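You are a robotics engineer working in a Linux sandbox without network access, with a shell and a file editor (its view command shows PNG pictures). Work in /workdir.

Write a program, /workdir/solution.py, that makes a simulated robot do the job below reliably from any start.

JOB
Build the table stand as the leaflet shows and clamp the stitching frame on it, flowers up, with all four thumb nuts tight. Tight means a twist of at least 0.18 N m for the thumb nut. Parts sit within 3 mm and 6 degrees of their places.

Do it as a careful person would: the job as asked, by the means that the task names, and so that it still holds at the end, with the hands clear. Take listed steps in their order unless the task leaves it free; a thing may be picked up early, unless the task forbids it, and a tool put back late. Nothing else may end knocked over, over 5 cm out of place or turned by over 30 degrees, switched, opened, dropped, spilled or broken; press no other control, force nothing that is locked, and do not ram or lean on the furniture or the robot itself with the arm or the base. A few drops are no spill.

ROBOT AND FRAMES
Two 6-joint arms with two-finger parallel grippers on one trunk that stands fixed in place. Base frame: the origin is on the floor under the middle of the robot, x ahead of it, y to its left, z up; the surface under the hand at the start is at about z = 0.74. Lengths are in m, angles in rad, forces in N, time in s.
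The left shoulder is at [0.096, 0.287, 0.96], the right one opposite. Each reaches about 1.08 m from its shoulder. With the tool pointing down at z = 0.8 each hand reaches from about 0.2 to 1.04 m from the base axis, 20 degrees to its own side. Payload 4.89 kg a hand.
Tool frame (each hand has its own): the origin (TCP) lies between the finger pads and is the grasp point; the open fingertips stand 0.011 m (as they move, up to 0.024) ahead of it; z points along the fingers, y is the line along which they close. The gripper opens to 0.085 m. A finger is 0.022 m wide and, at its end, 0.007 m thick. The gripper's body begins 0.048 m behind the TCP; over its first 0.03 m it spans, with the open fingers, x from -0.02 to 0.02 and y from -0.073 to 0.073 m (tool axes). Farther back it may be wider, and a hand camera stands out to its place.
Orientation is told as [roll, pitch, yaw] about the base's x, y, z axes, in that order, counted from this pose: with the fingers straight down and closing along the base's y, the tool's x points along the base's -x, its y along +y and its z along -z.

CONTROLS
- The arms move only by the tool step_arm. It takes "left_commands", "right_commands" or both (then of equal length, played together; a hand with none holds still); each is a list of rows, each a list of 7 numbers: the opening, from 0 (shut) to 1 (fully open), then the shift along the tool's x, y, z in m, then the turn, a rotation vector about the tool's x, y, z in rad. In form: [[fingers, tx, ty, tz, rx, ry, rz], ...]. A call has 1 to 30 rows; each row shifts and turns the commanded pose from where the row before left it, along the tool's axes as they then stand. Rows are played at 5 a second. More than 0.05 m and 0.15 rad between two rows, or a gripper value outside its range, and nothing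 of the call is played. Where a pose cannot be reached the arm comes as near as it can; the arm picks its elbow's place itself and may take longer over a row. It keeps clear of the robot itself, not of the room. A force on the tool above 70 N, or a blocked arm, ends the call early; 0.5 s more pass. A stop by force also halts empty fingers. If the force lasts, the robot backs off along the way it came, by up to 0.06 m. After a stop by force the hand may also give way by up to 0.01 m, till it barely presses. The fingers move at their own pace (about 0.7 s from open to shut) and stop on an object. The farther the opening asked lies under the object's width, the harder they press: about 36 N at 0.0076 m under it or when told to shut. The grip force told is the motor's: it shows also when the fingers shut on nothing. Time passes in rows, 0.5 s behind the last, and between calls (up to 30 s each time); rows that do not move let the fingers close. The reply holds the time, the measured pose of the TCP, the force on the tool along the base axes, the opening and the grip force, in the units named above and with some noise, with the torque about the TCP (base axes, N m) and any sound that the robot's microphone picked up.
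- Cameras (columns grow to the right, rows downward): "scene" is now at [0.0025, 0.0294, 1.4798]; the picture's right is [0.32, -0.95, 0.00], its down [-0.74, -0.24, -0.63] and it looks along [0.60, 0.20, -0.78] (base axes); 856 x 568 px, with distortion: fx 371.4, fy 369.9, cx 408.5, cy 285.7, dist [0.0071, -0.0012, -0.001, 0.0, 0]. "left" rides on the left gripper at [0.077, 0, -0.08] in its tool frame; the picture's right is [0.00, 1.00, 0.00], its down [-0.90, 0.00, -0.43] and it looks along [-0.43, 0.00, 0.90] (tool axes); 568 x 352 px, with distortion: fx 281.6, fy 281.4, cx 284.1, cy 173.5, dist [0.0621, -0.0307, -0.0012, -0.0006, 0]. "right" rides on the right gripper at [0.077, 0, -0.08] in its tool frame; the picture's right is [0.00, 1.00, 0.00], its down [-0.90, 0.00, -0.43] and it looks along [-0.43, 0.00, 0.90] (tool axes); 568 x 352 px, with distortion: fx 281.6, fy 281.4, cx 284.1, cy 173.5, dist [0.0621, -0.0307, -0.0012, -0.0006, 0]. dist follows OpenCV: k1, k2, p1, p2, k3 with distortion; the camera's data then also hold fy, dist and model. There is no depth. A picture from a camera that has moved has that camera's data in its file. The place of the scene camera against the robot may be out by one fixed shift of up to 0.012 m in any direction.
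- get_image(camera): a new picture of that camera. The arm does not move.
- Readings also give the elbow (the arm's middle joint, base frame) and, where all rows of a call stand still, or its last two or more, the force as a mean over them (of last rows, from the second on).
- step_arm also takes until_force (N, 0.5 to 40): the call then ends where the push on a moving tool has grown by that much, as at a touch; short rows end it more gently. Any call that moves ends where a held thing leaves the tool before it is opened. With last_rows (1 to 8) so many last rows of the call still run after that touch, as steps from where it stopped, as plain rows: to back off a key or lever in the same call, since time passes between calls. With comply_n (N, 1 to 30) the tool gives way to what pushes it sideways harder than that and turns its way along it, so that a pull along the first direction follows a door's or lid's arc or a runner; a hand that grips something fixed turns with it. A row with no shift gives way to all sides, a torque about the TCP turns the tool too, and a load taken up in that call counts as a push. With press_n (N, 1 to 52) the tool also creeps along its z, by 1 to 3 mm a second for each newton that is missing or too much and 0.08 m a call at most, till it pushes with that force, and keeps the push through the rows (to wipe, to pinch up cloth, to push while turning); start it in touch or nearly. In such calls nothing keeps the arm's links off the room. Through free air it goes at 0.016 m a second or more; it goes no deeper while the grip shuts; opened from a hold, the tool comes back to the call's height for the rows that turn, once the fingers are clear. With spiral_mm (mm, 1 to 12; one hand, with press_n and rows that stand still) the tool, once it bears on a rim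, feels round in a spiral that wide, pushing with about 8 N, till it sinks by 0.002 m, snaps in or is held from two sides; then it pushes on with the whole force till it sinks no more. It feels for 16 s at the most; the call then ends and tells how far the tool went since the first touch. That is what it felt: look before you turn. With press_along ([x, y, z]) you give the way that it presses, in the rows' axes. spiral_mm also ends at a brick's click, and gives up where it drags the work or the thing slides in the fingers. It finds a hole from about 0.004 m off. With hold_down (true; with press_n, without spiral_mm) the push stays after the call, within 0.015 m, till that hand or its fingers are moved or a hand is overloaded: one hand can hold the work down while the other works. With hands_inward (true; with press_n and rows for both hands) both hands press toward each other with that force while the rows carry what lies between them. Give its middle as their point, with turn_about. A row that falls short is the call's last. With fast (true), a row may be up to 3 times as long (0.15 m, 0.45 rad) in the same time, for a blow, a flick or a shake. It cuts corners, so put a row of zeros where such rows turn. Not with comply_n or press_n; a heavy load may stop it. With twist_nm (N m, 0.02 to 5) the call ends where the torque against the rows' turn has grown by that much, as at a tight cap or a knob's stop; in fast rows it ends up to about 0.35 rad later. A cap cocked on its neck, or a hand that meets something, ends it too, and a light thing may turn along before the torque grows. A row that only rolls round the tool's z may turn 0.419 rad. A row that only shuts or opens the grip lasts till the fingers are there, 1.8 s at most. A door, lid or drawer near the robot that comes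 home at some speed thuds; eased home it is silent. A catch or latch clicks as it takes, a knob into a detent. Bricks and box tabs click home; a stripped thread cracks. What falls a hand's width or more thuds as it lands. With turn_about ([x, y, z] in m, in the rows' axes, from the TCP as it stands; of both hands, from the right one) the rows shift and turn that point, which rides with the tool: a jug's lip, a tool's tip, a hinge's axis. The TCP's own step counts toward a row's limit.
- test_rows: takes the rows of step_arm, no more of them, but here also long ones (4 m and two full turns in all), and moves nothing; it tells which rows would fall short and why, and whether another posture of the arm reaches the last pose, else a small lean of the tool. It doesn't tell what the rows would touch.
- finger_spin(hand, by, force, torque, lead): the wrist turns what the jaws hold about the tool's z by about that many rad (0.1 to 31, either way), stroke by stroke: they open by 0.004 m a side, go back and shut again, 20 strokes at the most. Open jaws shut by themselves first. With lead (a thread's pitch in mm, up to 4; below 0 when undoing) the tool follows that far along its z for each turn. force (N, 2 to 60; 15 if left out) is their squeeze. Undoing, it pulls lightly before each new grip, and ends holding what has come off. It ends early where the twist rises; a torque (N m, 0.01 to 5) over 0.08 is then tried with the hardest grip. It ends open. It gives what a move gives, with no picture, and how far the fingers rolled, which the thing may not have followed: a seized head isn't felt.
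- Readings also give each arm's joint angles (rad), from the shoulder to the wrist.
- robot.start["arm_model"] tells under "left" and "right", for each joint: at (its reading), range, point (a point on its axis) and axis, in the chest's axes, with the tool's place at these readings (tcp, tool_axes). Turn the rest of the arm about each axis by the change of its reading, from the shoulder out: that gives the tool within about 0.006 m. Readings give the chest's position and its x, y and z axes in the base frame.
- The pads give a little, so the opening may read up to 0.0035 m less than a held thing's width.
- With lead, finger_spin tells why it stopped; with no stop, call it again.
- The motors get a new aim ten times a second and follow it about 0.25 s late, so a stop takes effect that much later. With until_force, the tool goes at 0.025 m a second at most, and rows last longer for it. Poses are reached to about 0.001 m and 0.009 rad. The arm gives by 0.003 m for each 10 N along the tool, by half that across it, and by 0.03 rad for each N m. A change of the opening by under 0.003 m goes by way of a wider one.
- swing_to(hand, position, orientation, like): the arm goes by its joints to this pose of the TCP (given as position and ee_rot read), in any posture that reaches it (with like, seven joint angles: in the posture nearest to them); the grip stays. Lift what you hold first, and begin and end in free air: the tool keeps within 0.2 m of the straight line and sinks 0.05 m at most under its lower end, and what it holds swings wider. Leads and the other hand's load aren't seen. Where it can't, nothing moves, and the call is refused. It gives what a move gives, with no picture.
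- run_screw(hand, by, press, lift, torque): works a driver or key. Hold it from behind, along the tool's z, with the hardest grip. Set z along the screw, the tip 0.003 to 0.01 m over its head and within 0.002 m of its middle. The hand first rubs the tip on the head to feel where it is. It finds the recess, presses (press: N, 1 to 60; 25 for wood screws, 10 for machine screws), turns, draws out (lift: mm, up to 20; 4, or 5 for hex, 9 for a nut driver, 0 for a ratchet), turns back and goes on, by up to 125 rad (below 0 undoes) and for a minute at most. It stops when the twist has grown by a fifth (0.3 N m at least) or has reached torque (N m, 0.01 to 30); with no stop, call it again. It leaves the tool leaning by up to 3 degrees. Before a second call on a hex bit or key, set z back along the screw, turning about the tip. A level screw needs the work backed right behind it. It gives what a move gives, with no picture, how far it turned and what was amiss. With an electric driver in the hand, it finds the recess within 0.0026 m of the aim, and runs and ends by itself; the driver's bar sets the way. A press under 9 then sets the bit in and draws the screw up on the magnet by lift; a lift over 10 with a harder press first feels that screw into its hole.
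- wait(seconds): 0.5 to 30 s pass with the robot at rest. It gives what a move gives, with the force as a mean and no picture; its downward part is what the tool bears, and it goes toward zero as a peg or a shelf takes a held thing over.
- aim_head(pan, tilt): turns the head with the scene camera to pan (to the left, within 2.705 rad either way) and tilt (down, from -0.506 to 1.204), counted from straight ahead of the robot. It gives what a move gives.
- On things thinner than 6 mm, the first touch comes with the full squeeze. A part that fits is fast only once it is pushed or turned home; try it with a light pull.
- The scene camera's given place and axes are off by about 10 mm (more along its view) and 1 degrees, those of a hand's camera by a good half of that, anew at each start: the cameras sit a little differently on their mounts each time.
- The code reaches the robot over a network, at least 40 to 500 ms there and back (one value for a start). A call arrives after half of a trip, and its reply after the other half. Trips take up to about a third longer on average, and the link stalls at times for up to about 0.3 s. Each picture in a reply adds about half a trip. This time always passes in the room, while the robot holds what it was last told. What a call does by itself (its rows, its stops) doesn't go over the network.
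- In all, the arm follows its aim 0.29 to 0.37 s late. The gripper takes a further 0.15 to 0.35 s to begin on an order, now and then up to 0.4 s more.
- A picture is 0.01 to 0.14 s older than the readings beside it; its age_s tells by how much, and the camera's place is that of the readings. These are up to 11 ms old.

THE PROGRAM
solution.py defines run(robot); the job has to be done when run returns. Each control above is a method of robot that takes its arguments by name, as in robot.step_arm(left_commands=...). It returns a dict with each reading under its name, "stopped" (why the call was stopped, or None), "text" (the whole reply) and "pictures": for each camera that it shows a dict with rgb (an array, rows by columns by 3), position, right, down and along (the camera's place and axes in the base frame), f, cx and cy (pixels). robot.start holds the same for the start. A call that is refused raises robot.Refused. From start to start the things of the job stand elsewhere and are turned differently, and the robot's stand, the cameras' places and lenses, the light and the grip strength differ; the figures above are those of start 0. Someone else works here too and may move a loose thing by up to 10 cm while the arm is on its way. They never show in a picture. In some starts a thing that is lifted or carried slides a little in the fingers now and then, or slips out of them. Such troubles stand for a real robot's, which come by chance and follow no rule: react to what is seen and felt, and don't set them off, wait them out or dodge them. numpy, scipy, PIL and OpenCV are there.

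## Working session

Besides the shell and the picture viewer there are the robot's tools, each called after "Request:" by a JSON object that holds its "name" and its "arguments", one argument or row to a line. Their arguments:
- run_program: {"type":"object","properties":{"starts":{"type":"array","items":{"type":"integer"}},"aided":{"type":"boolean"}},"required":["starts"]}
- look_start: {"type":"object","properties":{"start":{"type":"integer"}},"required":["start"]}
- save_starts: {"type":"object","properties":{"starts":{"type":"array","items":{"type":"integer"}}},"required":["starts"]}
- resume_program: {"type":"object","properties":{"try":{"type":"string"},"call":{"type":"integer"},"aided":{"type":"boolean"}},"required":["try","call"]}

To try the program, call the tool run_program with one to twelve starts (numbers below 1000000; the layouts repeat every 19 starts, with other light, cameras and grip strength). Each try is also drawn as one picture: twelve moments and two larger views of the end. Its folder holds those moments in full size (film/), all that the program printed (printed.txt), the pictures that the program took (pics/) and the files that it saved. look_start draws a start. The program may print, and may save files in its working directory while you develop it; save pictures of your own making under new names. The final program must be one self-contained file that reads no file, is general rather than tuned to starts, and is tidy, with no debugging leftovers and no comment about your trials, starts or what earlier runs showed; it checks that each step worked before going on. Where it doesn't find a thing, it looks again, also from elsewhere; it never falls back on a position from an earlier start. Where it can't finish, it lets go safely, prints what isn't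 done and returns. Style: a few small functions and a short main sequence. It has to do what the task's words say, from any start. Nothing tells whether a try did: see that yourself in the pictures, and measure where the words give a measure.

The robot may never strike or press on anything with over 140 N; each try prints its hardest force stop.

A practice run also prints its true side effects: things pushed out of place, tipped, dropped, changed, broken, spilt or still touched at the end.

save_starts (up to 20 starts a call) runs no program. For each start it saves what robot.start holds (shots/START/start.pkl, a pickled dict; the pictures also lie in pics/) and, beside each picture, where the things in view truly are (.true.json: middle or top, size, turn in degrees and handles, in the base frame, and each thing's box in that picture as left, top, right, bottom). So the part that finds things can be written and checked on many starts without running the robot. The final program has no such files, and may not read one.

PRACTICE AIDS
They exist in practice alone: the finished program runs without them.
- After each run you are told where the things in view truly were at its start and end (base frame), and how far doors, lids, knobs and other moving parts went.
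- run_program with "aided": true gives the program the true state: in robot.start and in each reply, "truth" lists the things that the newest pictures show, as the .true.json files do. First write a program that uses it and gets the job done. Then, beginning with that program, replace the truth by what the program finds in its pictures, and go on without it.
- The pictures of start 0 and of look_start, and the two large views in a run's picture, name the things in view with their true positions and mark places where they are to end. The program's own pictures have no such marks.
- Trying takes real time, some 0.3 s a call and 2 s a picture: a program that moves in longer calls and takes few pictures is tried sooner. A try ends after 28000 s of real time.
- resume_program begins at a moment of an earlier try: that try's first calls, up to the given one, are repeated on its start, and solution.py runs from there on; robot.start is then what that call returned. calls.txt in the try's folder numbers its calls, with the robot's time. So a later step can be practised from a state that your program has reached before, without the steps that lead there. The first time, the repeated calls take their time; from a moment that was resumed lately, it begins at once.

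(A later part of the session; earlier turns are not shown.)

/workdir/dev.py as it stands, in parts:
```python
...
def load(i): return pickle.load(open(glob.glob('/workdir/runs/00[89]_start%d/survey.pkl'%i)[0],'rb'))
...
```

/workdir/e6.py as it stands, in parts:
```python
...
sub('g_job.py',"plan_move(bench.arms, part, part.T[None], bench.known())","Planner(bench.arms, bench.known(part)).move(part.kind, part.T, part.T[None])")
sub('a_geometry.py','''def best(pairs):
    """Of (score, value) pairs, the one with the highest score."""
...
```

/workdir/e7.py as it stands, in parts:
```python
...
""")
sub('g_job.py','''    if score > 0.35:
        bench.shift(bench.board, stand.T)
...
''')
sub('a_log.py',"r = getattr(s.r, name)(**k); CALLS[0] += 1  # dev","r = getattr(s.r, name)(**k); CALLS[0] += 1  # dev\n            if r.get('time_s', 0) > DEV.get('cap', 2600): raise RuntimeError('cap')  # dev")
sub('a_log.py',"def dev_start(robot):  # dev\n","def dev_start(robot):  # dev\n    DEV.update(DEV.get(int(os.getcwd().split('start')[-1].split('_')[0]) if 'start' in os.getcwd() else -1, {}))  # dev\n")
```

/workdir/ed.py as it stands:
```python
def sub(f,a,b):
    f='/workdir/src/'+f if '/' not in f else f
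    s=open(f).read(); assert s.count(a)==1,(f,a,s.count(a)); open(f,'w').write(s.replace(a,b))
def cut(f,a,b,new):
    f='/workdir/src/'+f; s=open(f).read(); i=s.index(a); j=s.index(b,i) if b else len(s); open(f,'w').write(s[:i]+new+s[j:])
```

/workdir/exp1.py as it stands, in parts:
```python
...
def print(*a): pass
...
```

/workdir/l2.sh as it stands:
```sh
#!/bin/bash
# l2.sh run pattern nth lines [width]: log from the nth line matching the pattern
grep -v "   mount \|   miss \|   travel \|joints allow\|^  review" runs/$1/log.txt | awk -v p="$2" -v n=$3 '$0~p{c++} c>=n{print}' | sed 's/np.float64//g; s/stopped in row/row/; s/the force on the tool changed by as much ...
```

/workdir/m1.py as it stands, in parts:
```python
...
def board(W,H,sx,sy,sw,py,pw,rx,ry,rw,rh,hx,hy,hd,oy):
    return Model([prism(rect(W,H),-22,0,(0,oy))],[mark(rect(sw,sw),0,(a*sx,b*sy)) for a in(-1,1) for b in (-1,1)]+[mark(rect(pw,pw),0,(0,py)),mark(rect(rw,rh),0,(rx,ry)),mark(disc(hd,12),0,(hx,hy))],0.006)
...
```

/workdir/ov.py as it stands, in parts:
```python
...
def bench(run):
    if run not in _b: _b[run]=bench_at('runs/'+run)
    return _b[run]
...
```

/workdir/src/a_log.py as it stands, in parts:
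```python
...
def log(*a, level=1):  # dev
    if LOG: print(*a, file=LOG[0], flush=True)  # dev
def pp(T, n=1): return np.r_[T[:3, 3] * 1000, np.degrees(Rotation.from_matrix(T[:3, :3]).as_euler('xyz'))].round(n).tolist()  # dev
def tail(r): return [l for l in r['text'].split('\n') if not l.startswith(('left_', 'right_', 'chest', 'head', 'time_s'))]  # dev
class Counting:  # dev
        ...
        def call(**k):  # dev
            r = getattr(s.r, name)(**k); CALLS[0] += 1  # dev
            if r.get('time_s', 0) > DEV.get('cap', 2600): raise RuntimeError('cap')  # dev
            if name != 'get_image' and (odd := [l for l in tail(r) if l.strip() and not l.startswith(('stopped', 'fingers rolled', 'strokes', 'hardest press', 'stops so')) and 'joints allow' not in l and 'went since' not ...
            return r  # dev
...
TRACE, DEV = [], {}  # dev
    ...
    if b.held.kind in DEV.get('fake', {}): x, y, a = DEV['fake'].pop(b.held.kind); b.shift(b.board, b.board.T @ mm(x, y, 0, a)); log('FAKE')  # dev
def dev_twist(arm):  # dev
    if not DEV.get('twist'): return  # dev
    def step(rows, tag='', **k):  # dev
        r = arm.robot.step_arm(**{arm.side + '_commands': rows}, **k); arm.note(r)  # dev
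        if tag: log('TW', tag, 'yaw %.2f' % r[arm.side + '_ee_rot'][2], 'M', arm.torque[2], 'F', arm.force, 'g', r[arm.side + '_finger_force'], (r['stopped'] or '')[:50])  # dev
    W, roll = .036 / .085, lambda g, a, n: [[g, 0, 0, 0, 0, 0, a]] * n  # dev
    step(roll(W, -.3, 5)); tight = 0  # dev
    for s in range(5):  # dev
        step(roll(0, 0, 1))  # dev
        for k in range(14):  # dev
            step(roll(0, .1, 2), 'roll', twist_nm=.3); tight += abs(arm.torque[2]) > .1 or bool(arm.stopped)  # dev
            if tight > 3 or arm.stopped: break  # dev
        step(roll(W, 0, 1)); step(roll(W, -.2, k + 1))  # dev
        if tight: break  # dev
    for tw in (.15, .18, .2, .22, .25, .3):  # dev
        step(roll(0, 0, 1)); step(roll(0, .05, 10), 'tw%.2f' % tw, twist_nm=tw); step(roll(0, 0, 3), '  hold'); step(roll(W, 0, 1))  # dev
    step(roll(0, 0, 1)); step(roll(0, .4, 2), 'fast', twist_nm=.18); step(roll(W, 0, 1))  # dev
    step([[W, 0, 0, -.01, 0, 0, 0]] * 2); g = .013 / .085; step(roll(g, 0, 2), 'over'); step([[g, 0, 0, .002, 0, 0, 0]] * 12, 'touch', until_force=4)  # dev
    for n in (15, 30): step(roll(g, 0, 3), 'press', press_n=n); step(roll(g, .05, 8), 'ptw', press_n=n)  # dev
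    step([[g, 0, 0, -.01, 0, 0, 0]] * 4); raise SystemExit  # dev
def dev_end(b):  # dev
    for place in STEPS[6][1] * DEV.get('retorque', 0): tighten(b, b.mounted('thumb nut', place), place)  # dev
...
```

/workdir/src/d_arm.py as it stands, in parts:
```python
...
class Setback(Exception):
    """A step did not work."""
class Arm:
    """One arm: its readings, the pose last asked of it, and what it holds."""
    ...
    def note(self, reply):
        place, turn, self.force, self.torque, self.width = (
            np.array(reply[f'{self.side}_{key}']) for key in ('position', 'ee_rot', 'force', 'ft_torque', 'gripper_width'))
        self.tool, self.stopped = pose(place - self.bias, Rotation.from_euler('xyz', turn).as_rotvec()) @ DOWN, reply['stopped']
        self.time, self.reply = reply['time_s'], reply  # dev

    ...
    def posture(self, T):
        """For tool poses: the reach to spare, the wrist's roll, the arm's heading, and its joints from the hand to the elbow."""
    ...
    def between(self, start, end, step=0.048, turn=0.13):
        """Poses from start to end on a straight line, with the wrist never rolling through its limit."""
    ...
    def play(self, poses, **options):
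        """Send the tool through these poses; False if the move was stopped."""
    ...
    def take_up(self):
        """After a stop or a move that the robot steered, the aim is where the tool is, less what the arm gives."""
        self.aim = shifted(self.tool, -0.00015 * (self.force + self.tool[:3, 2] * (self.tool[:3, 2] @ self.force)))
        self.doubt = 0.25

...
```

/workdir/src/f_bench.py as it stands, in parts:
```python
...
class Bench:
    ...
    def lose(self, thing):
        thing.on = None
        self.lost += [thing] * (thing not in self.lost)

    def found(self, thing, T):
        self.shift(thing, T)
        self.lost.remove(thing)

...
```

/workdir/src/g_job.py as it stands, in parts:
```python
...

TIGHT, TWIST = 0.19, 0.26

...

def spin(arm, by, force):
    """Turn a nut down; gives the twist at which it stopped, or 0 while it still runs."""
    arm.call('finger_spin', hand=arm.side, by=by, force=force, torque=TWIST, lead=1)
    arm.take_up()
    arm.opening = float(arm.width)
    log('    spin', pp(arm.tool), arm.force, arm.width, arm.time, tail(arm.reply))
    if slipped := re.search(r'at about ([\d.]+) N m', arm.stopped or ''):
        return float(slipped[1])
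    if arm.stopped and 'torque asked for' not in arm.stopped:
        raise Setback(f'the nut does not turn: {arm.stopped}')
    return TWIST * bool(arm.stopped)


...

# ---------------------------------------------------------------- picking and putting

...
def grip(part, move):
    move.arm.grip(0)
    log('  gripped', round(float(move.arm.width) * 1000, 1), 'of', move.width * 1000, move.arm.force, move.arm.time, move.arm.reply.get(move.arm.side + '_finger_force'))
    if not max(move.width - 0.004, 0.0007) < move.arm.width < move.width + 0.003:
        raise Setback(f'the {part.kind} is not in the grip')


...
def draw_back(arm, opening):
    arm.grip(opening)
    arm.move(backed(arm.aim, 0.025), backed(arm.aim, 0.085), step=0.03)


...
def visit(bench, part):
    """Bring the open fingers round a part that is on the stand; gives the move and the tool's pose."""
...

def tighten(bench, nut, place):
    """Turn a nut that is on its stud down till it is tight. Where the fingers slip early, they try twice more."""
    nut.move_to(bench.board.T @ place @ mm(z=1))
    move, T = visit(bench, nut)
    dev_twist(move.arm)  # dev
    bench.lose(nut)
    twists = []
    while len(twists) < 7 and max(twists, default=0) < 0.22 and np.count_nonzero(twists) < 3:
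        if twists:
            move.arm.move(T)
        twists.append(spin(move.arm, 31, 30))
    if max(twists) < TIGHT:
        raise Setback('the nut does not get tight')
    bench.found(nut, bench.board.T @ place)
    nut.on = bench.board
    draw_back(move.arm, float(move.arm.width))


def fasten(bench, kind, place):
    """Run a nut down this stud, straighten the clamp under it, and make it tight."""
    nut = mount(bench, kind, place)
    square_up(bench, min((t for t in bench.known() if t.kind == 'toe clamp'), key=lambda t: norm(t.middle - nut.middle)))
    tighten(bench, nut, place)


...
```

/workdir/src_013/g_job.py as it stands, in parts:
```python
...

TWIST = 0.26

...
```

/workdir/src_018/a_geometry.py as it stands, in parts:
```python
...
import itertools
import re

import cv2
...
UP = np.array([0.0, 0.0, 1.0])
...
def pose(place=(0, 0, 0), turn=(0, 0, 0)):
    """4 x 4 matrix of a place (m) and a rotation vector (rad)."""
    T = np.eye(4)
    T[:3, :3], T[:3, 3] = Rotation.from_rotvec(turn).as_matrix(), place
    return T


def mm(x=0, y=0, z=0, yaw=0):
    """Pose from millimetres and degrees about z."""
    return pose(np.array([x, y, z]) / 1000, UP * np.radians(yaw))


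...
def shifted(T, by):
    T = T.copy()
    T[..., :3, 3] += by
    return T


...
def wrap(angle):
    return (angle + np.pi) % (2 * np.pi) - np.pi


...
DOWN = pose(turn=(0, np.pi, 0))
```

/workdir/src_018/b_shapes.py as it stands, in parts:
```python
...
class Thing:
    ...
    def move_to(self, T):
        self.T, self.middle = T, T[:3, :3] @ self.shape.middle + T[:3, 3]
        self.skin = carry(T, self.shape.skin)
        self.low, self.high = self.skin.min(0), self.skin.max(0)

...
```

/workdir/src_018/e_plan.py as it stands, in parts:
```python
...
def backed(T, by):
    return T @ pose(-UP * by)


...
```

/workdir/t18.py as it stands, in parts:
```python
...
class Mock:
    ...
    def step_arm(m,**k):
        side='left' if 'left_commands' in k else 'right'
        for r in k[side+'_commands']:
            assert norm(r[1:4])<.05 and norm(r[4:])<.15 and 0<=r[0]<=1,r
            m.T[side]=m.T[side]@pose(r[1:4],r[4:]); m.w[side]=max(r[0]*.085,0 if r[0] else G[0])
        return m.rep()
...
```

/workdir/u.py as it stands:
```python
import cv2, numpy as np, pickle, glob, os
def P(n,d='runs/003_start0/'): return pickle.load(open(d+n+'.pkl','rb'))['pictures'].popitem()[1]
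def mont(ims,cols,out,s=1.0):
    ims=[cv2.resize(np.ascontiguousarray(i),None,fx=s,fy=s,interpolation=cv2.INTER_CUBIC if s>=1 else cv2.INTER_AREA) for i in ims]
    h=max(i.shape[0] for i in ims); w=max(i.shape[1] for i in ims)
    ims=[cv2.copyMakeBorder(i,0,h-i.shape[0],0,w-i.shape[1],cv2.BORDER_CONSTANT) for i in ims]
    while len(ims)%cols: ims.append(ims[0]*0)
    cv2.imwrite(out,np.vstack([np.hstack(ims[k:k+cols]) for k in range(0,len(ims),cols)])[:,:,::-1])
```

```bash
cd /workdir && cat src/f_bench.py src/e_plan.py
```

```text
# ---------------------------------------------------------------- knowing where things are

LOOSE = {'frame': 1, 'side bar': 2, 'dish': 1, 'pincushion': 1, 'holder': 1, 'toe clamp': 4, 'thumb nut': 4}
AREA = (0.25, -0.5), (1.1, 0.85)


class Bench:
    """The two arms and what is known of the things on the table."""

    def __init__(self, robot):
        self.arms = [Arm(robot, side) for side in ('left', 'right')]
        self.board = Thing('board', np.eye(4))
        self.all = [self.board, Thing('leaflet', np.eye(4))]
        for rack, *contents in RACKS:
            self.all.append(rack := Thing(*rack))
            for kind, seat in contents:
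                self.all.append(Thing(kind, seat, on=rack, seats={rack: seat}))
        self.all += [Thing(kind, np.eye(4)) for kind, count in LOOSE.items() for _ in range(count)]
        self.lost, self.spots = [thing for thing in self.all if not thing.on], []
        self.arm, self.held = self.arms[0], None

    def known(self, *without):
        """The things whose places are known, but for these and what rides on them."""
        gone = [*self.lost, *without]
        return [thing for thing in self.all if thing not in gone and thing.on not in gone and thing is not self.held]

    def mounted(self, kind, place):
        """The part of this kind that sits at this place of the stand, or None."""
        there = (self.board.T @ place)[:3, 3]
        return next((t for t in self.known() if t.on is self.board and t.kind == kind and norm(t.T[:3, 3] - there) < 0.02), None)

    def whole(self, base):
        """A thing and what rides on it, as one."""
        riders = [(thing.shape, inv(base.T) @ thing.T) for thing in self.all if thing.on is base]
        return Thing(base.kind, base.T, joined([(base.shape, np.eye(4))] + riders) if riders else base.shape)

    def shift(self, base, T):
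        change = T @ inv(base.T)
        for thing in self.all:
            if base in (thing, thing.on):
                thing.move_to(change @ thing.T)

    def lose(self, thing):
        thing.on = None
        self.lost += [thing] * (thing not in self.lost)

    def found(self, thing, T):
        self.shift(thing, T)
        self.lost.remove(thing)

    def go(self, target, arm=None):
        (arm or self.arm).travel(target, [thing for thing in self.all if thing is not self.held])

    def use(self, arm):
        """Take the other arm out of the way."""
        for other in self.arms:
            if other is not arm and not other.parked:
                self.go(other.park, other)
            other.parked = other is not arm
        self.arm = arm
        return arm

    def survey(self, arm):
        """Pictures of this arm's half of the table from high up."""
        views, rows = [], [(0.45, 0), (0.58, 0.06), (0.68, 0.15)]
        self.use(arm).opening = 0 if arm.load else 0.085
        for y, order in zip((0.15 + 0.43 * arm.sign, 0.13 + 0.15 * arm.sign), (1, -1)):
            for x, ahead in rows[::order]:
                self.go(arm.looking((x, y, 1.15), (x + ahead, y, TABLE)))
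                views.append(arm.look(arm.load))
        return views

    def circle(self, arm, point):
        """Pictures of a place from four sides."""
        views, toward = [], unit((arm.foot - point) * (1, 1, 0))
        self.use(arm).opening = 0 if arm.load else 0.085
        for turn, back in ((-1.9, 0.12), (-0.6, 0.2), (0.6, 0.06), (1.9, 0.12)):
            heading = np.arctan2(-toward[1], -toward[0]) + turn
            for k, height in itertools.product(np.arange(0, 0.4, 0.02), (1.06, 1.12, 1.18)):
                eye = point * (1, 1, 0) + k * toward - back * level(heading) + UP * height
                T = arm.looking(eye, point + 0.3 * k * toward - 0.02 * level(heading), heading)
                if arm.spare(T) > 0.02 and arm.is_free(T[None], self.known()):
                    self.go(T)
                    views.append(arm.look(arm.load))
                    break
        return views

    def find_board(self, camera, views):
        """The bare board, as a camera shows it that is still to be corrected."""
        found = []
        for T in itertools.islice(Mosaic(views, *AREA).guesses(self.board.shape, pose(UP * TABLE), (), np.pi / 2, 3), 4):
            board = fit(Thing('board', T), views, reaches=(12, 8, 6, 4, 3), camera=camera)
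            found.append((likeness(board, views), board.T))
            camera.fix = np.eye(4)
        log('  board', [(round(s, 2), pp(T)) for s, T in found])
        return best(found + [(0, None)])

    def calibrate(self, arm):
        """Survey the table, and correct the hand camera by the board's edges, seen from all sides."""
        views, first = self.survey(arm), self.board in self.lost
        for view in views:
            arm.camera.learn_tint(view)
        score, T = self.find_board(arm.camera, views) if first else (1, self.board.T)
        if score < 0.45:
            raise Setback('the board is not found')
        near, spread = self.circle(arm, T[:3, 3] + 0.011 * UP), (0.02, 0.02, 0.003 * first, 0, 0, 0.1)
        board = fit(Thing('board', T), near, spread, reaches=(16, 12, 8, 6, 4), camera=arm.camera)
        board = max((Thing('board', board.T @ mm(yaw=90 * k)) for k in range(4)), key=lambda thing: likeness(thing, near))
        fit(board, views + near, spread, reaches=(4, 3, 2, 2, 2), camera=arm.camera)
        log('  calibrated', arm.side, pp(board.T), round(likeness(board, near), 2), pp(arm.camera.fix))
        if likeness(board, near) < 0.7:
            arm.camera.fix = np.eye(4)
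            self.lose(self.board)
            raise Setback('the board is not where it was seen')
        if first:
            self.found(self.board, board.T)
        for view in views + near:
            del view.labels
        return views + near

    def rests(self, kind, thorough):
        """The ways in which a thing may lie on the table, in the holder, on the board or on the frame's cloth."""
        ways = PARTS[kind].rests if kind in PARTS and (thorough or kind == 'pincushion') else [(0, 0)]
        heights = [0] + [0.022] * (thorough and kind in PARTS)
        heights += [0.127] * (thorough and kind in PARTS and any(thing.kind == 'frame' and thing.on for thing in self.all))
        places = [*itertools.product(ways, heights)] + [((0, 0), 0.007)] * (kind == 'pincushion')
        return [resting(kind, way, self.board.T[2, 3] + height) for way, height in places]

    def sight(self, thing, views, spread=FLAT):
        """How well and where the pictures show a thing near its believed pose; a card's lean in its slot is left out."""
        seen = self.whole(thing) if thing is self.board else thing
        others = self.known(thing) if thing is self.board else [other for other in self.known() if other is not thing]
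        fits = []
        for lean in (0, -0.035, 0.035, -0.07, 0.07) if thing.kind == 'card' else (0,):
            score, T = best_fit(seen, [thing.T @ pose(turn=(lean, 0, 0))], views, spread, others)
            fits.append((score, T @ pose(turn=(-lean, 0, 0))))
        return best(fits)

    def recall(self, part, views):
        """Look for a lost part in and over the seats that it came from or was to go to."""
        others, fits = self.known(), [(0.5, None, None, None)]
        for base, seat in part.seats.items():
            there = Thing(part.kind, base.T @ seat)
            if base in others and not any(other.kind == part.kind and other.overlaps(there) for other in others):
                starts = [shifted(there.T, UP * z) @ pose(turn=(lean, 0, 0))
                          for z in np.arange(0, PARTS[part.kind].depth + 4, 5) / 1000 for lean in (0, -0.06, 0.06)]
                score, T = best_fit(there, starts, best_views(there, views, others, 3), FREE, others)
                log('  recall', part.kind, base.kind, round(score, 2), pp(inv(there.T) @ T))
                fits.append((score - 30 * max(0, norm((T - there.T)[:2, 3]) - 0.002), T, base, there.T))
        _, T, base, seated = best(fits)
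        if base:
            self.found(part, T)
            if sits(part, seated):
                part.on = base
                part.move_to(seated)

    def seek(self, views, thorough):
        """Look for the lost things in these pictures."""
        mosaic = Mosaic(views, *AREA)
        for kind in dict.fromkeys(thing.kind for thing in self.all if thing in self.lost):
            for thing in [thing for thing in self.lost if thing.kind == kind]:
                self.recall(thing, views)
            if lost := [thing for thing in self.lost if thing.kind == kind]:
                outline, least = (LEAFLET_FOOT, 0.25) if kind == 'leaflet' else (SHAPES[kind], 0.45 + 0.05 * thorough)
                found = mosaic.search(self.whole(lost[0]), outline, self.rests(kind, thorough), self.known(), len(lost), least)
                for thing, seen in zip(lost, found):
                    self.found(thing, seen.T)
        return mosaic

    def get_to_know(self):
        """Correct both cameras, then find every thing and the places of the table where a part may be set down."""
        views = []
        for arm in self.arms:
            views += keep_trying(lambda: self.calibrate(arm), lambda: arm.settle(), 3)
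        self.spots = self.seek(views, False).bare_spots()
        if self.lost:
            self.seek(views, True)
        self.spots += [thing.middle[:2] for thing in self.known() if thing.kind in PARTS and not thing.on]

    def shows(self, thing, views):
        """The pictures that should show the thing best; none if even these would show little of it."""
        others = [other for other in self.known() if other is not thing]
        near = best_views(thing, views, others, 3)
        edges = near and len(thing.shape.edges_from(thing.own(near[0].T[:3, 3])))
        return near if near and len(near[0].shown(thing, others)) > 0.25 * edges + 12 else []

    def review(self, views):
        """Drop from the known things those that these pictures should show but don't, and look for them anew."""
        for thing in sorted(self.known(), key=lambda thing: bool(thing.on)):
            if thing.on is not self.board and thing in self.known() and (near := self.shows(thing, views)):
                score, T = self.sight(thing, near)
                log('  review', thing.kind, round(score, 2), pp(inv(thing.T) @ T))
                if score > (0.2 if thing.kind == 'leaflet' else 0.3 if thing.on else 0.42):
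                    self.shift(thing, T)
                else:
                    self.lose(thing)
        if self.lost:
            self.seek(views, True)

    def look_again(self, kind):
        """Look round the hand's place, and over the whole table if the stand or a part of this kind is still missing."""
        first = self.arm
        views = self.circle(first, first.tool[:3, 3] * (1, 1, 0) + UP * TABLE)
        self.review(views)
        if any(thing.kind in (kind, 'board') and thing is not self.held for thing in self.all if thing not in self.known()):
            self.review(views + [view for arm in sorted(self.arms, key=lambda arm: arm is first) for view in self.survey(arm)])
        self.use(first)
        if self.board in self.lost:
            raise Setback('the stand is not found')


def keep_trying(action, remedy, times):
    """Do the action; after each setback apply the remedy and do it anew."""
    for attempt in range(times):
        try:
            if attempt:
                remedy()
            return action()
        except Setback as setback:
            log('SETBACK', str(setback)[:150])
            if attempt == times - 1:
                raise


# ---------------------------------------------------------------- choosing grips

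# A grip: its point (mm), the axis it closes along, the width there, how far the fingertips reach past the point,
# how far the hand is set towards the camera's side so that the part's end shows, and what speaks against it.
Grip = collections.namedtuple('Grip', 'point axis width bite offset cost', defaults=[0, 0])
# A part: how deep it goes in (mm), how many turns of it are alike, what it goes on, its grips,
# and the ways it can lie (roll and pitch in degrees), the most upright first.
Part = collections.namedtuple('Part', 'depth turns base grips rests')
PARTS = {
    'dish': Part(6, 2, 'board', [Grip((0, 0, 18), 1, 41.9, 7)] + [Grip((38.3 * s, 0, 19), 0, 3, 7, cost=0.6) for s in BOTH] +
                 [Grip((0, 19.5 * s, 19), 1, 3, 7, cost=0.6) for s in BOTH], [(0, 0), (90, 0), (180, 0)]),
    'pincushion': Part(13, 24, 'board', [Grip((0, 0, 24), 0, 40, 5.5)], [(0, 0), (45.4, 0), (90, 0), (122, 0), (180, 0)]),
    'leg': Part(15, 4, 'board', [Grip((0, 0, 93), k, 24, 14) for k in (0, 1)], [(0, 0), (90, 0)]),
    'side bar': Part(43, 1, 'leg', [Grip((0, 0, 8), 0, 39, 5, 15)], [(0, 0), (180, 0)]),
    'frame': Part(8, 1, 'side bar', [Grip((0, 67 * y, 9), 1, 16, 4, 40) for y in BOTH], [(0, 0)]),
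    'toe clamp': Part(27, 1, 'leg', [Grip((0, 9, 11), 0, 24, 6), Grip((0, 0, 14), 1, 46, 5, cost=0.6), Grip((0, -10, 16), 0, 24, 3.5, cost=0.9)],
                      [(0, 0), (0, 90), (0, -90), (-90, 0), (180, 0)]),
    'thumb nut': Part(7, 24, 'leg', [Grip((0, 0, 11), 0, 25.5, 6)], [(0, 0), (90, 0), (180, 0)]),
    'chart post': Part(15, 2, 'board', [Grip((0, 0, 149), 1, 14, 7), Grip((0, 0, 105), 0, 16, 7, cost=0.6)], [(90, 0)]),
    'card': Part(12, 2, 'chart post', [Grip((0, 0, 54), 1, 1.5, 10)], [(90, 0)]),
}
TALL, WIDE = ('leg', 'chart post', 'card'), ('side bar', 'frame')
TILTS = np.radians([0, 6, -6, 12, -12, 18, -18, 25, -25, 35, -35, 45, -45, 55, -55, 64, -64])
Move = collections.namedtuple('Move', 'cost arm hold width opening goal')


def resting(kind, rest, z):
    """The pose of a part that lies so on a surface at this height, its middle over the origin."""
    T = pose(turn=Rotation.from_euler('xy', rest, degrees=True).as_rotvec())
    corners = carry(T, SHAPES[kind].corners)
    return shifted(T, (*-(T[:3, :3] @ SHAPES[kind].middle)[:2], z - corners[:, 2].min()))


def shows_tip(shape, hold):
    """Whether the hand's camera sees the lower end of a part that is held so."""
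    return (shape.entries((hold @ MOUNT)[:3, 3], shape.solids[0][1][0] + 0.003 * UP).min(1) > 1).any()


@functools.lru_cache(100)
def holds(kind, down, tilt):
    """Tool poses, in the part's frame, that grip it with the fingers closing level; each with its width and its cost."""
    down, found = np.array(down), []
    for grip in PARTS[kind].grips:
        axes = [np.eye(3)[grip.axis]]
        if kind in ROUND:
            first = np.arctan2(down[0], -down[1])
            axes = [level(first + a) for a in np.arange(12 if abs(down[2]) > 0.95 else 1) * np.pi / 12]
        for y in (sign * axis for axis in axes for sign in BOTH if abs(axis @ down) < 0.2):
            z = unit(down - y * (down @ y))
            nearest = np.eye(3)[np.argmax(abs(z))] * np.sign(z[np.argmax(abs(z))])
            z = nearest if nearest @ z > 0.97 else z
            T = pose((grip.point + np.cross(y, z) * grip.offset) / 1000)
            T[:3, :3] = np.c_[np.cross(y, z), y, z]
            height = np.max((1000 * SHAPES[kind].corners - grip.point) @ down)
            most = (height - 2.5 - 11 * abs(np.sin(tilt))) / np.cos(tilt)
            for bite in set(np.minimum((grip.bite, grip.bite - 7 * abs(np.sin(tilt))), most)):
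                hold = T @ pose(turn=(0, tilt, 0)) @ pose(UP * (bite / 1000 - fingertip(grip.width / 1000)))
                found.append((hold, grip.width / 1000, grip.cost + 0.5 * (kind in TIPS and not shows_tip(SHAPES[kind], hold))))
    return found


def backed(T, by):
    return T @ pose(-UP * by)


def alike(kind, goal):
    """The poses in which the part looks the same as at the goal."""
    return np.array([goal @ mm(yaw=360 * k / PARTS[kind].turns) for k in range(PARTS[kind].turns)])


def sits(part, T):
    """Whether the part is at this pose; a nut may be anywhere along its thread, and a card leans."""
    shift, turn = part.middle - Thing(part.kind, T).middle, turn_of(inv(T) @ part.T)
    shift *= {'thumb nut': (1, 1, 0.4), 'card': 0.6}.get(part.kind, 1)
    return norm(shift) < 0.003 and norm(turn[:2] if part.kind in ROUND else turn) < 0.1


class Planner:
    """Finds grips and moves among things that stay where they are."""

    def __init__(self, arms, things):
        self.arms, self.things, self.strains = arms, things, {}

    def strain(self, arm, T, kind, at, width, opening):
        """What speaks against gripping or letting go of a part at a pose with the tool at T; inf if it can't be done."""
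        key = arm.side, opening, *np.round(T, 3).ravel()
        if key not in self.strains:
            part, self.strains[key] = Thing(kind, at), np.inf
            poses = np.array([T, T] + [backed(T, by) for by in (0.03, 0.06, 0.1)] + [shifted(T, UP * by) for by in (0.03, 0.06, 0.1, 0.14)])
            spare = min(arm.spare(poses[:6]).min(), arm.spare(shifted(T, UP * (0.925 - part.low[2]))) + 0.02)
            if spare > 0.008 and Thing('hand', T, gripper(round(opening * 1000))).gap_to(part, 0.001) > 0.0005:
                near = [thing for thing in self.things if thing.is_near(part, 0.3)]
                gap = arm.room(poses, [width] + [opening] * 4 + [width] * 4, near, 0.01, 0.0015)
                if gap > 0.0015:
                    self.strains[key] = 0.6 * (1 - gap / 0.01) ** 2 + 10 * max(0, 0.05 - spare) + 0.8 * lean_of(T)
                    self.strains[key] += 0.25 * sum(is_close(T, other) for other in arm.troubles)
        return self.strains[key]

    def move(self, kind, start, goals):
        """The easiest way to take a part from this pose to one of the goals, or None."""
        easiest, bound = None, np.inf
        steepest = 0.03 if kind == 'thumb nut' and goals[0, 2, 3] > TABLE + 0.1 else 1.15
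        for tilt, arm in itertools.product(TILTS, self.arms):
            ways = holds(kind, tuple(-start[2, :3]), tilt)
            for hold, width, cost in sorted(ways, key=lambda way: (start @ way[0])[:3, 0] @ (arm.foot - start[:3, 3]) > 0):
                ends, cost = goals @ hold, cost + 0.1 * (arm.sign < 0)
                least = np.where(-ends[:, 2, 2] > np.cos(steepest), 0.8 * lean_of(ends), np.inf)
                if cost + 0.8 * lean_of(start @ hold) + least.min() >= bound:
                    continue
                narrow = self.strain(arm, start @ hold, kind, start, width, width + 0.009)
                if cost + narrow + least.min() >= bound:
                    continue
                pick, opening = min((narrow + 0.15, width + 0.009),
                                    (self.strain(arm, start @ hold, kind, start, width, width + 0.018), width + 0.018))
                spare, roll = arm.posture(ends)[:2]
                for k in np.argsort(abs(roll)):
                    if spare[k] > 0.008 and cost + pick + least[k] < bound:
                        total = cost + pick + self.strain(arm, ends[k], kind, goals[k], width, width + 0.008)
                        if total < bound:
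                            easiest, bound = Move(total, arm, hold, width, opening, goals[k]), total - 0.04
        return easiest

    def relays(self, part, spots, height):
        """Moves that lay the part at one of these spots of the table, no less upright than it is, and never on a thin peg."""
        spots = [spot for spot in spots if all(thing.gap_from(np.array([[*spot, height]]), 0.05) > 0.045 for thing in self.things)]
        for rest, spot in itertools.product(PARTS[part.kind].rests[part.kind == 'pincushion':], spots[:14]):
            lying = resting(part.kind, rest, height)
            for yaws in np.radians([[0, 30], [60, 90], [120, 150]]) if lying[2, 2] > part.T[2, 2] - 0.3 else ():
                stops = [Thing(part.kind, pose((*spot, 0), UP * yaw) @ lying) for yaw in (*yaws, *yaws + np.pi)]
                stops = [alike(part.kind, stop.T) for stop in stops if all(stop.gap_to(thing) > 0.01 for thing in self.things)]
                if stops and (move := self.move(part.kind, part.T, np.concatenate(stops))):
                    yield move

    def relay(self, part, goals, spots, height):
        """The best move to the table from which the part can go on to one of the goals; failing that,
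        one that leaves it more nearly upright; or None."""
        options = [(-np.inf, None)]
        spots = sorted(spots, key=lambda spot: norm(spot - part.middle[:2]) + norm(spot - goals[0, :2, 3]))
        for move in itertools.islice(self.relays(part, spots, height), 12):
            if onward := self.move(part.kind, move.goal, goals):
                options.append((-move.cost - 1.5 * onward.cost, move))
                if onward.cost < 0.6:
                    break
            elif move.goal[2, 2] > part.T[2, 2] + 0.3:
                options.append((-10 - move.cost, move))
        return best(options)[1]


# Where the parts go, in the leaflet's order, from the middle of the board's underside; y points away from the dish.
STEPS = [
    ('dish', [mm(-40, -112, 16)]),
    ('pincushion', [mm(55, -112, 9)]),
    ('leg', [mm(x, y, 7) for x, y in POSTS]),
    ('side bar', [mm(119.5 * x, 0, 112, 90 - 90 * x) for x in BOTH]),
    ('frame', [mm(0, 0, 124)]),
    ('toe clamp', [mm(x, np.sign(y) * 86, 128, 90 - 90 * np.sign(y)) for x, y in POSTS]),
    ('thumb nut', [mm(x, y, 148) for x, y in POSTS]),
    ('chart post', [mm(0, 122, 7)]),
    ('card', [mm(0, 122, 152)]),
]
```

```bash
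cd /workdir && cat ed.py dev.py | head -50; cat build.py; cat > t23.py <<E
from dev import *
import pickle
start=pickle.load(open('runs/020_start2/st/start.pkl','rb'))
class R: pass
r=R(); r.start=start
for side in ('left','right'):
    a=Arm(r,side)
    T=pose((.6,.2*a.sign,.9))@DOWN
    print(side,[round(float(a.posture(T@pose(turn=UP*x))[1]),2) for x in (0,.5,1,-1)])
E
python t23.py; grep -n "gripped\|  spin" runs/020_start2/log.txt | tail -6 | cut -c1-200
```

```text
def sub(f,a,b):
    f='/workdir/src/'+f if '/' not in f else f
    s=open(f).read(); assert s.count(a)==1,(f,a,s.count(a)); open(f,'w').write(s.replace(a,b))
def cut(f,a,b,new):
    f='/workdir/src/'+f; s=open(f).read(); i=s.index(a); j=s.index(b,i) if b else len(s); open(f,'w').write(s[:i]+new+s[j:])
import glob,pickle,json,time,sys,os
for f in sorted(glob.glob('/workdir/src/[a-%s]_*.py'%os.environ.get('UPTO','z'))): exec(compile(open(f).read(),f,'exec'))
from u import mont
np.set_printoptions(precision=2,suppress=True,linewidth=200)
def load(i): return pickle.load(open(glob.glob('/workdir/runs/00[89]_start%d/survey.pkl'%i)[0],'rb'))
def truth(i):
    out={}
    for f in glob.glob('/workdir/shots/%d/pics/*.true.json'%i):
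        for t in json.load(open(f))['things']: out[t['name'],tuple(t['centre'])]=t
    return list(out.values())
def draw(v,things,others=()):
    im=cv2.resize(np.clip(v.image,0,255).astype('uint8'),None,fx=2,fy=2,interpolation=cv2.INTER_CUBIC)
    for t in things:
        X=carry(t.T,t.shape.points[v.shown(t,[o for o in others if o is not t])])
        for p in v.project(X)*2+.5: cv2.circle(im,(int(round(p[0])),int(round(p[1]))),1,(255,0,255),-1)
    return im
def crop(v,t,others=(),size=280,pad=12):
    im=draw(v,[t],others); uv=v.project(carry(t.T,t.shape.corners))*2; c=(uv.min(0)+uv.max(0))/2; r=min(np.ptp(uv,axis=0).max()/2+pad*2,600)
    return cv2.warpAffine(im,np.array([[size/2/r,0,size/2-c[0]*size/2/r],[0,size/2/r,size/2-c[1]*size/2/r]]),(size,size),flags=cv2.INTER_LINEAR)
import glob,sys,re
src=''.join(open(f).read() for f in sorted(glob.glob('/workdir/src/[a-z]_*.py')))
args=dict(a.split('=',1) for a in sys.argv[1:] if '=' in a)
if 'final' in sys.argv:
    src=''.join(l for l in src.splitlines(True) if not l.rstrip().endswith('# dev') and not l.lstrip().startswith('log('))
else:
    src=src.replace("[], [0, 0], None, None  # dev","[], [0, 0], %r, %r  # dev"%(args.get('stop'),args.get('resume')))
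src=src.replace('TRACE, DEV = [], {}','TRACE, DEV = [], '+args.get('dev','{}'))
if 'final' in sys.argv: src=src.replace('dev_offset(measure_seat(bench, view, arm.carried(view.tool), seat))','measure_seat(bench, view, arm.carried(view.tool), seat)').replace('\n        bench.get_to_know()','\n    bench.get_to_know()')
compile(src,'solution.py','exec'); open('/workdir/solution.py','w').write(src); print(len(src.splitlines()),'lines')
left [0.15, -0.35, -0.85, 1.15]
right [-0.15, -0.65, -1.15, 0.85]
469:  gripped 23.7 of 24.0 [-0.1  0.9 -0.5] 537.5 20.6
494:  gripped 25.4 of 25.5 [-0.6  0.2  0.1] 568.5 21.0
526:  gripped 25.6 of 25.5 [-0.3  0.2  0.6] 615.7 20.6
537:    spin [679.6, 155.2, 921.2, 179.4, -0.3, 178.5] [ 0.   0.4 -0.6] 0.0386 692.9 ['fingers rolled: 15.499', 'strokes: 7']
539:    spin [679.1, 154.3, 919.7, -179.6, -0.4, 178.3] [ 0.4 -0.6 -0.4] 0.0386 758.3 ['fingers rolled: 15.499', 'strokes: 7']
551:  gripped 24.0 of 24.0 [ 1.2 -0.4 -0.1] 776.0 20.7
```

```bash
cd /workdir && ./l2.sh runs/020_start39 '^pincushion' 1 40 200; echo ------; ./l2.sh runs/020_start51 '^toe clamp' 4 60 200; echo -----;  ./l2.sh runs/020_start2 '^thumb nut' 1 25 200
```

```text
------
-----grep: runs/runs/020_start39/log.txt: No such file or directory
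grep: runs/runs/020_start51/log.txt: No such file or directory
grep: runs/runs/020_start2/log.txt: No such file or directory
```

```bash
cd /workdir && ./l2.sh 020_start39 '^pincushion' 1 34 200; echo ------; ./l2.sh 020_start51 '^toe clamp' 4 48 200; echo -----;  ./l2.sh 020_start2 '^thumb nut' 1 12 200
```

```text
pincushion [55, -112, 9, 0, 0, 0] False 1.39 left [550.6, -129, 783.7, 180, 0, 6.7] [19.7, -0, 9.1, -20.3, -52.3, 25] 0.058 [541.2, -293.3, 759.4, 90, 75, 30]
<p24 c60>  seen 0.55 [1.1, -0, 0, 0, 0, 0]
  gripped 39.7 of 40.0 [-0.6  0.4  0.7] 170.8 44.0
<p25 c65>  in hand 0.6 [-2.8, 0.2, 0.9, -0, 6.5, 0] of 0.42 0.45 0.6
  tip 0.61 58 [-0.52  0.22  1.  ]
    peck 0 [-0.25, -0.37, 6.56, 0.06, 0.05, -0.06] F [-0.1 -0.5 -0.1] M [ 0.03  0.   -0.03] 183.3
    lower [-0.36, 0.15, 0.86, -0.23, -0.12, -0.17] [-0.8 -0.1  4. ] [-0.05 -0.02  0.  ] 185.2 False
    borne True 0.8577871357368094
pincushion [55, -112, 9, 0, 0, 0] True 1.41 right [541.2, -293.3, 759.4, 90, 75, 30] [10.5, -0, 45, -172.8, -25.1, 163.4] 0.058 
<p26 c73>  seen 0.69 [0.3, 1, -3, 5.3, -1.4, -0.1]
<p27 c75>  seen 0.67 [-0, -0.1, -0.2, -0.2, 0.1, -0]
   stopped row 3 (right hand): UF  [ 0.3 -1.1  2.5] [569.7, -355.6, 782.6, -179.7, -63.2, 114.2] 0.0576
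SETBACK the right arm was stopped: row 3 (right hand): UF pose now lies on the ro
<p28 c81><p29 c83><p30 c85><p31 c87>pincushion [55, -112, 9, 0, 0, 0] True 1.66 right [539.9, -290.5, 759.4, 90, 75, 25.6] [17, -0, 39.1, -165.5, -43.1, 159.2] 0.058 
<p32 c90>  seen 0.77 [0.2, 0.9, 0.1, 0.6, -0.2, -0]
  gripped 39.7 of 40.0 [0.3 0.4 0.4] 247.3 43.2
<p33 c95>  stand 0.79 412 [-0.51, 0.46, 0, 0, 0, -0.1]
  in hand 0.53 [1.1, 0.2, 0, -0, 0, 0] of 0.53 0.64 0.65
  tip 0.77 35 [-1.64  0.33  0.71]
  seat 0.8 503 [0.01, 0, 0, 0, 0, 0.01]
    peck 0 [0.58, 0.06, 7.68, 0.34, -0.21, 0.22] F [0.7 2.9 3. ] M [ 0.11 -0.05  0.05] 260.1
    lower [0.72, 0.02, 0.88, 0.52, -0.51, 0.19] [-0.8  3.3  6.2] [ 0.2  -0.1   0.02] 262.2 False
    borne True 0.8786031085959989
<p34 c101>  placed pincushion 0.75 [0.8, -0.4, 0, 0, 0, -0] of 0.75 0.63
==== call 101 cpu 55 real 244
leg [115, 97, 7, 0, 0, 0] True 0.1 right [646.3, -252.6, 744.4, 0, 0, 87.7] [0, -0, 103.1, 180, 0, 0] 0.042 
<p35 c103>  seen 0.8 [0.1, -0.9, 0, 0, 0, 0.1]
  gripped 24.3 of 24.0 [0.2 1.3 0.3] 282.5 44.0
<p36 c108>  stand 0.86 110 [0.12, -0.42, 0, 0, 0, 0.11]
  in hand 0.68 [0.7, 0.4, 0, 0.1, 0, -0] of 0.68
  tip 0.56 62 [-0.17 -0.11 -0.  ]
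  seat 0.87 175 [0.04, -0.02, 0, 0, 0, 0]
   stopped row 21 (right hand): UF [0.  0.3 0.9] [677.3, 50.6, 864.7, 179.7, 0, 178.9] 0.0243
    slide -0.0 [-0.3  0.4  1. ] True 296.4
------
toe clamp [-115, -86, 128, 0, 0, 180] False 1.38 left [554.3, 340.7, 761.7, 0, 0, -1.4] [4.3, 0, 32.3, 180, -18, 180] 0.055 [592.1, 517.4, 739.7, 0, 0, 30]
<p62 c243>  seen 0.15 [-3.2, -3, 0, 0, 0, -10.7]
SETBACK the toe clamp is not where it was
<p63 c248><p64 c250><p65 c252><p66 c254>  search toe clamp 11 [(0.6, [452, 38, 763, -90, 0, 177])]
  search thumb nut 11 []
toe clamp [-115, -86, 128, 0, 0, 180] True 1.69 left [451.9, 37.8, 762.7, -90, 0, 177.2] [-14.1, 0, 24.5, 135, 0, 90] 0.042 
<p67 c256>  seen 0.15 [4.9, 0, 0.3, -0, 9.1, -0]
SETBACK the toe clamp is not where it was
<p68 c262><p69 c264><p70 c266><p71 c268>  search toe clamp 2 [(0.68, [682, 41, 740, 0, 0, -91]), (0.61, [554, 105, 879, 180, -90, 0])]
  search thumb nut 2 [(0.77, [618, 32, 740, 0, 0, 0])]
toe clamp [-115, -86, 128, 0, 0, 180] False 1.49 left [682.4, 41.5, 739.7, 0, 0, -91.1] [4.3, -0, 32.3, 180, 18, 0] 0.055 [559.1, 27.8, 739.7, 0, 0, -150]
<p72 c270>  seen 0.85 [-0.1, -0.4, 0, 0, 0, 1]
  gripped 46.0 of 46.0 [ 0.  -0.2  0.1] 753.4 33.4
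<p73 c275>  in hand 0.74 [-0, 0.3, -0, -0, -0, -0] of 0.74 0.75 0.76
    peck 0 [-0.19, -0.25, 6.11, -0.16, 0.3, 0.22] F [-0.9  0.  -1.1] M [ 0.   -0.03  0.01] 763.9
   stopped row 5 (left hand): UF p [-0.4 -1.   1.4] [554.1, 24.1, 770.9, -180, 17.8, -149.8] 0.046
    lower [-0.07, -0.61, 0.21, -0.05, 0.11, 0.22] [-0.4 -1.   1.4] [ 0.    0.   -0.03] 766.1 True
    borne True 0.21154130457923248
toe clamp [-115, -86, 128, 0, 0, 180] True 0.48 left [559.1, 27.8, 739.7, 0, 0, -150] [-7.8, 0, 30.7, -174, 0, 90] 0.042 
<p74 c282>  seen 0.87 [1.5, -0.1, 0, 0, 0, 0.4]
  gripped 24.1 of 24.0 [ 0.8  0.7 -0.5] 781.8 33.5
<p75 c287>  stand 0.65 699 [-0.34, -0.31, 0, 0, 0, 0.05]
  in hand 0.75 [0.3, 0.4, 0, -0, 0, 0] of 0.75 0.77 0.8
  seat 0.75 86 [-0.25, -0.15, -0, 0, 0, 0]
    peck 0 [-0.3, 0.06, 21.37, 0.26, -0, 0.05] F [ 0.5 -0.2  0.1] M [-0.02  0.05 -0.02] 794.6
    lower [0.3, 0.2, 0.17, 0.15, -0.06, 0.04] [0.4 0.3 4.9] [-0.06 -0.02  0.  ] 797.7 False
    borne True 0.1698852225061609
<p76 c293>  placed toe clamp 0.6 [0.1, 0.3, 0, 0, 0, -0] of 0.6 0.6
==== call 293 cpu 125 real 690
thumb nut [115, 97, 148, 0, 0, 0] True 0.26 left [560.9, -181.2, 739.7, 0, 0, -25.4] [-0, -0, 29, 180, 0, -90] 0.043 
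<p77 c295>  seen 0.75 [-0.7, 0.1, 0, 0, 0, -0]
  gripped 26.2 of 25.5 [ 0.5 -0.1 -0.2] 816.0 33.4
<p78 c300>  stand 0.76 251 [-0.42, 0.12, 0, 0, 0, 0.03]
  in hand 0.68 [-0, 0.2, 0, -0, 0, 0] of 0.68 0.7 0.72
  seat 0.39 18 [-0, -0.07, -0, 0, 0, 0]
    on stud [0.49 0.08 6.4 ] [0.2 0.4 6.8]
    spin [782.2, 101.3, 920.4, 180, 0.3, 176.4] [-0.2  0.2  0.4] 0.0397 893.2 ['fingers rolled: 15.499', 'strokes: 7']
    spin [782.2, 100.1, 919.7, 179.5, 0.4, 175.9] [-0.4 -0.8  0.6] 0.0388 958.0 ['fingers rolled: 15.499', 'strokes: 7']
<p79 c309>  placed thumb nut 0.78 [0.9, -0.1, 0, 0, 0, 0] of 0.78 0.8
visit toe clamp 1.67 left
<p80 c311>  stand 0.73 261 [0.7, 0.08, 0, 0, 0, -0.05]
  gripped 24.1 of 24.0 [ 0.5  0.6 -0.6] 972.7 34.3
visit thumb nut 0.19 left
<p81 c317>  stand 0.61 565 [0.18, -0.08, 0, 0, 0, -0.1]
TW roll yaw -1.59 M 0.0 F [-0.4 -0.3  0.6] g 34.3 
TW roll yaw -1.79 M 0.01 F [-0.2  0.4 -0.1] g 33.5 
TW roll yaw -1.99 M 0.01 F [-0.3  0.6 -0.2] g 33.6 
TW roll yaw -2.19 M 0.03 F [0.5 0.1 1. ] g 33.8 
-----
thumb nut [115, 97, 148, 0, 0, 0] True 0.27 left [331.9, -88.8, 739.4, 0, 0, -1] [-0, -0, 29, 180, 0, -90] 0.043 
<p65 c242>  seen 0.69 [-0.4, -0.2, 0, 0, 0, -0]
  gripped 25.4 of 25.5 [-0.6  0.2  0.1] 568.5 21.0
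   stopped row 5 (left hand): the held thing left the tool; the commanded pose is now the measured o [-0.5  0.6 -0.1] [332.5, -88.3, 798.8, -179.9, 0.3, -91] 0.0
SETBACK the thumb nut slipped out
<p66 c251><p67 c253><p68 c255><p69 c257>  search thumb nut 2 [(0.76, [336, -89, 739, 0, 0, 3])]
thumb nut [115, 97, 148, 0, 0, 0] True 0.27 left [336.1, -88.9, 739.4, 0, 0, 2.9] [-0, -0, 29, 180, 0, -75] 0.043 
<p70 c259>  seen 0.63 [-0.1, 0.1, 0, 0, 0, 0]
  gripped 25.6 of 25.5 [-0.3  0.2  0.6] 615.7 20.6
<p71 c264>  stand 0.74 261 [-0.15, -0.54, 0, 0, 0, 0.13]
  in hand 0.75 [-0.9, 0.1, 1.7, -0, -0, -0] of 0.68 0.75 0.73
  seat 0.39 18 [0.03, -0.08, 0, 0, 0, 0]
```

```bash
cd /workdir && cat > e.py <<'E'
from ed import *
cut('g_job.py','def spin(arm, by, force):','# ---------------------------------------------------------------- picking','''def spin(arm, by):
    """Turn a nut down between the fingers; gives why that stopped, or '' while the nut still runs."""
    arm.call('finger_spin', hand=arm.side, by=by, force=15, torque=TWIST, lead=1)
    arm.take_up()
    arm.opening = float(arm.width)
    log('    spin', pp(arm.tool), arm.force, arm.width, arm.time, tail(arm.reply))
    if arm.stopped and not any(words in arm.stopped for words in ('torque asked for', 'strokes slip')):
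        raise Setback(f'the nut does not turn: {arm.stopped}')
    return arm.stopped or ''


def press_tight(arm, T):
    """For a grip that slips on the nut's rim: press the fingertips on its top, and roll them till the twist is there."""
    T = T @ pose(turn=UP * (arm.posture(T)[1] - 1))
    arm.move(backed(arm.aim, 0.02), backed(T, 0.02))
    arm.grip(0.018)
    dev_twist(arm, T)  # dev
    arm.play(arm.between(arm.aim, T, 0.002), until_force=4)
    arm.play([arm.aim] * 4, press_n=45)
    arm.play([arm.aim @ pose(turn=UP * angle) for angle in np.linspace(0.06, 1.8, 30)], press_n=45, twist_nm=TWIST)
    log('    pressed', pp(arm.tool), arm.force, arm.width, arm.time, tail(arm.reply))
    arm.take_up()
    if 'torque grew' not in (arm.stopped or ''):
        raise Setback('the nut does not get tight')


def start_thread(arm, T, depth):
    """Set the nut on the stud and run it down to just over the clamp; False if no stud is felt."""
    arm.move(shifted(T, UP * (depth + 0.003)), step=0.01)
    force = arm.force
    arm.play([shifted(T, UP * (depth - z / 1000)) for z in (0, 2, 3.5, 3.5, 3.5)])
    log('    on stud', (arm.tool - T)[:3, 3] * 1000, arm.force - force)
    if (arm.tool - arm.aim)[2, 3] + 0.0003 * (arm.force - force)[2] < 0.0014:
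        return False
    arm.play([shifted(T, UP * (depth - 0.002))] * 2)
    if not spin(arm, 15.5):
        arm.move(shifted(T, UP * 0.003))
        spin(arm, 15.5)
    return True


''')
cut('g_job.py','def tighten(','def fasten(','''def tighten(bench, nut, place):
    """Turn a nut that is on its stud down till it is tight."""
    nut.move_to(bench.board.T @ place @ mm(z=1))
    move, T = visit(bench, nut)
    bench.lose(nut)
    why = spin(move.arm, 10)
    if not why:
        move.arm.move(T)
        why = spin(move.arm, 10)
    if 'torque asked for' not in why or DEV.get('twist'):
        dev_grip_twist(move.arm, T)  # dev
        press_tight(move.arm, T)
    bench.found(nut, bench.board.T @ place)
    nut.on = bench.board
    draw_back(move.arm, move.arm.opening)


''')
sub('g_job.py','TIGHT, TWIST = 0.19, 0.26','TWIST = 0.26')
cut('a_log.py','def dev_twist(arm)','def dev_end','''def dev_step(arm, rows, tag='', **k):  # dev
    r = arm.robot.step_arm(**{arm.side + '_commands': rows}, **k); yaw = arm.reply[arm.side + '_ee_rot'][2]; arm.note(r)  # dev
    if tag: log('TW', tag, 'dyaw %.3f' % wrap(yaw - r[arm.side + '_ee_rot'][2]), 'M', arm.torque[2], 'F', arm.force, 'g', r[arm.side + '_finger_force'], 'w', arm.width, (r['stopped'] or '')[:50])  # dev
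def dev_roll(g, a, n): return [[g / .085, 0, 0, 0, 0, 0, a]] * n  # dev
def dev_grip_twist(arm, T):  # dev
    DEV['nut'] = DEV.get('nut', -1) + 1  # dev
    if not DEV.get('twist') or DEV['nut'] not in (1, 2): return  # dev
    arm.move(T @ pose(turn=UP * (arm.posture(T)[1] - 1))); o = arm.opening  # dev
    dev_step(arm, dev_roll(0, 0, 1))  # dev
    for tw in (.15, .18, .21, .24, .27, .3, .34):  # dev
        dev_step(arm, dev_roll(0, 0, 5), '  rest'); dev_step(arm, dev_roll(0, .02, 20), 'grip %.2f' % tw, twist_nm=tw)  # dev
        if not arm.stopped: break  # dev
    dev_step(arm, dev_roll(o, 0, 1)); arm.take_up()  # dev
def dev_twist(arm, T):  # dev
    if not DEV.get('twist'): return  # dev
    g, n = [(.018, 45), (.014, 45), (.021, 45), (.018, 30)][DEV['nut'] % 4]; arm.grip(g)  # dev
    arm.play(arm.between(arm.aim, T, 0.002), until_force=4)  # dev
    for tw in (.15, .18, .21, .24, .27, .3, .34):  # dev
        dev_step(arm, dev_roll(g, 0, 5), '  press', press_n=n); dev_step(arm, dev_roll(g, .02, 20), 'top %.3f %d %.2f' % (g, n, tw), twist_nm=tw, press_n=n)  # dev
        if not arm.stopped: break  # dev
    arm.take_up(); arm.move(backed(arm.aim, .02), backed(T, .02)); arm.grip(.018)  # dev
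''')
sub('a_geometry.py','import re\n','')
E
python e.py; grep -n "re\.\(search\|match\|find\)" src/*.py; python build.py "dev={'cap':2300,'twist':1}"; python t18.py 0 0 2>&1 | tail -3
```

```text
1634 lines
stop the nut does not get tight
[] 71.60503911972046
```

```bash
cd /workdir && cp solution.py sol_next.py && cat > solution.py <<'E'
def run(robot):
    g=.018/.085
    def s(rows,**k):
        r=robot.step_arm(left_commands=rows,**k); print(r['left_position'],r['left_ee_rot'],r['left_force'],r['left_finger_force'],r['stopped']); return r
    s([[g,0,-.04,0,0,0,0]]*4+[[g,0,0,.04,0,0,0]]*4)
    s([[g,0,0,.004,0,0,0]]*30,until_force=4)
    for tw in (.2,.26,.34,.45):
        s([[g,0,0,0,0,0,0]]*4,press_n=45)
        s([[g,0,0,0,0,0,.06]]*8,press_n=45,twist_nm=tw)
    s([[g,0,0,-.02,0,0,0]]*4)
E
```

```text
(no output)
```

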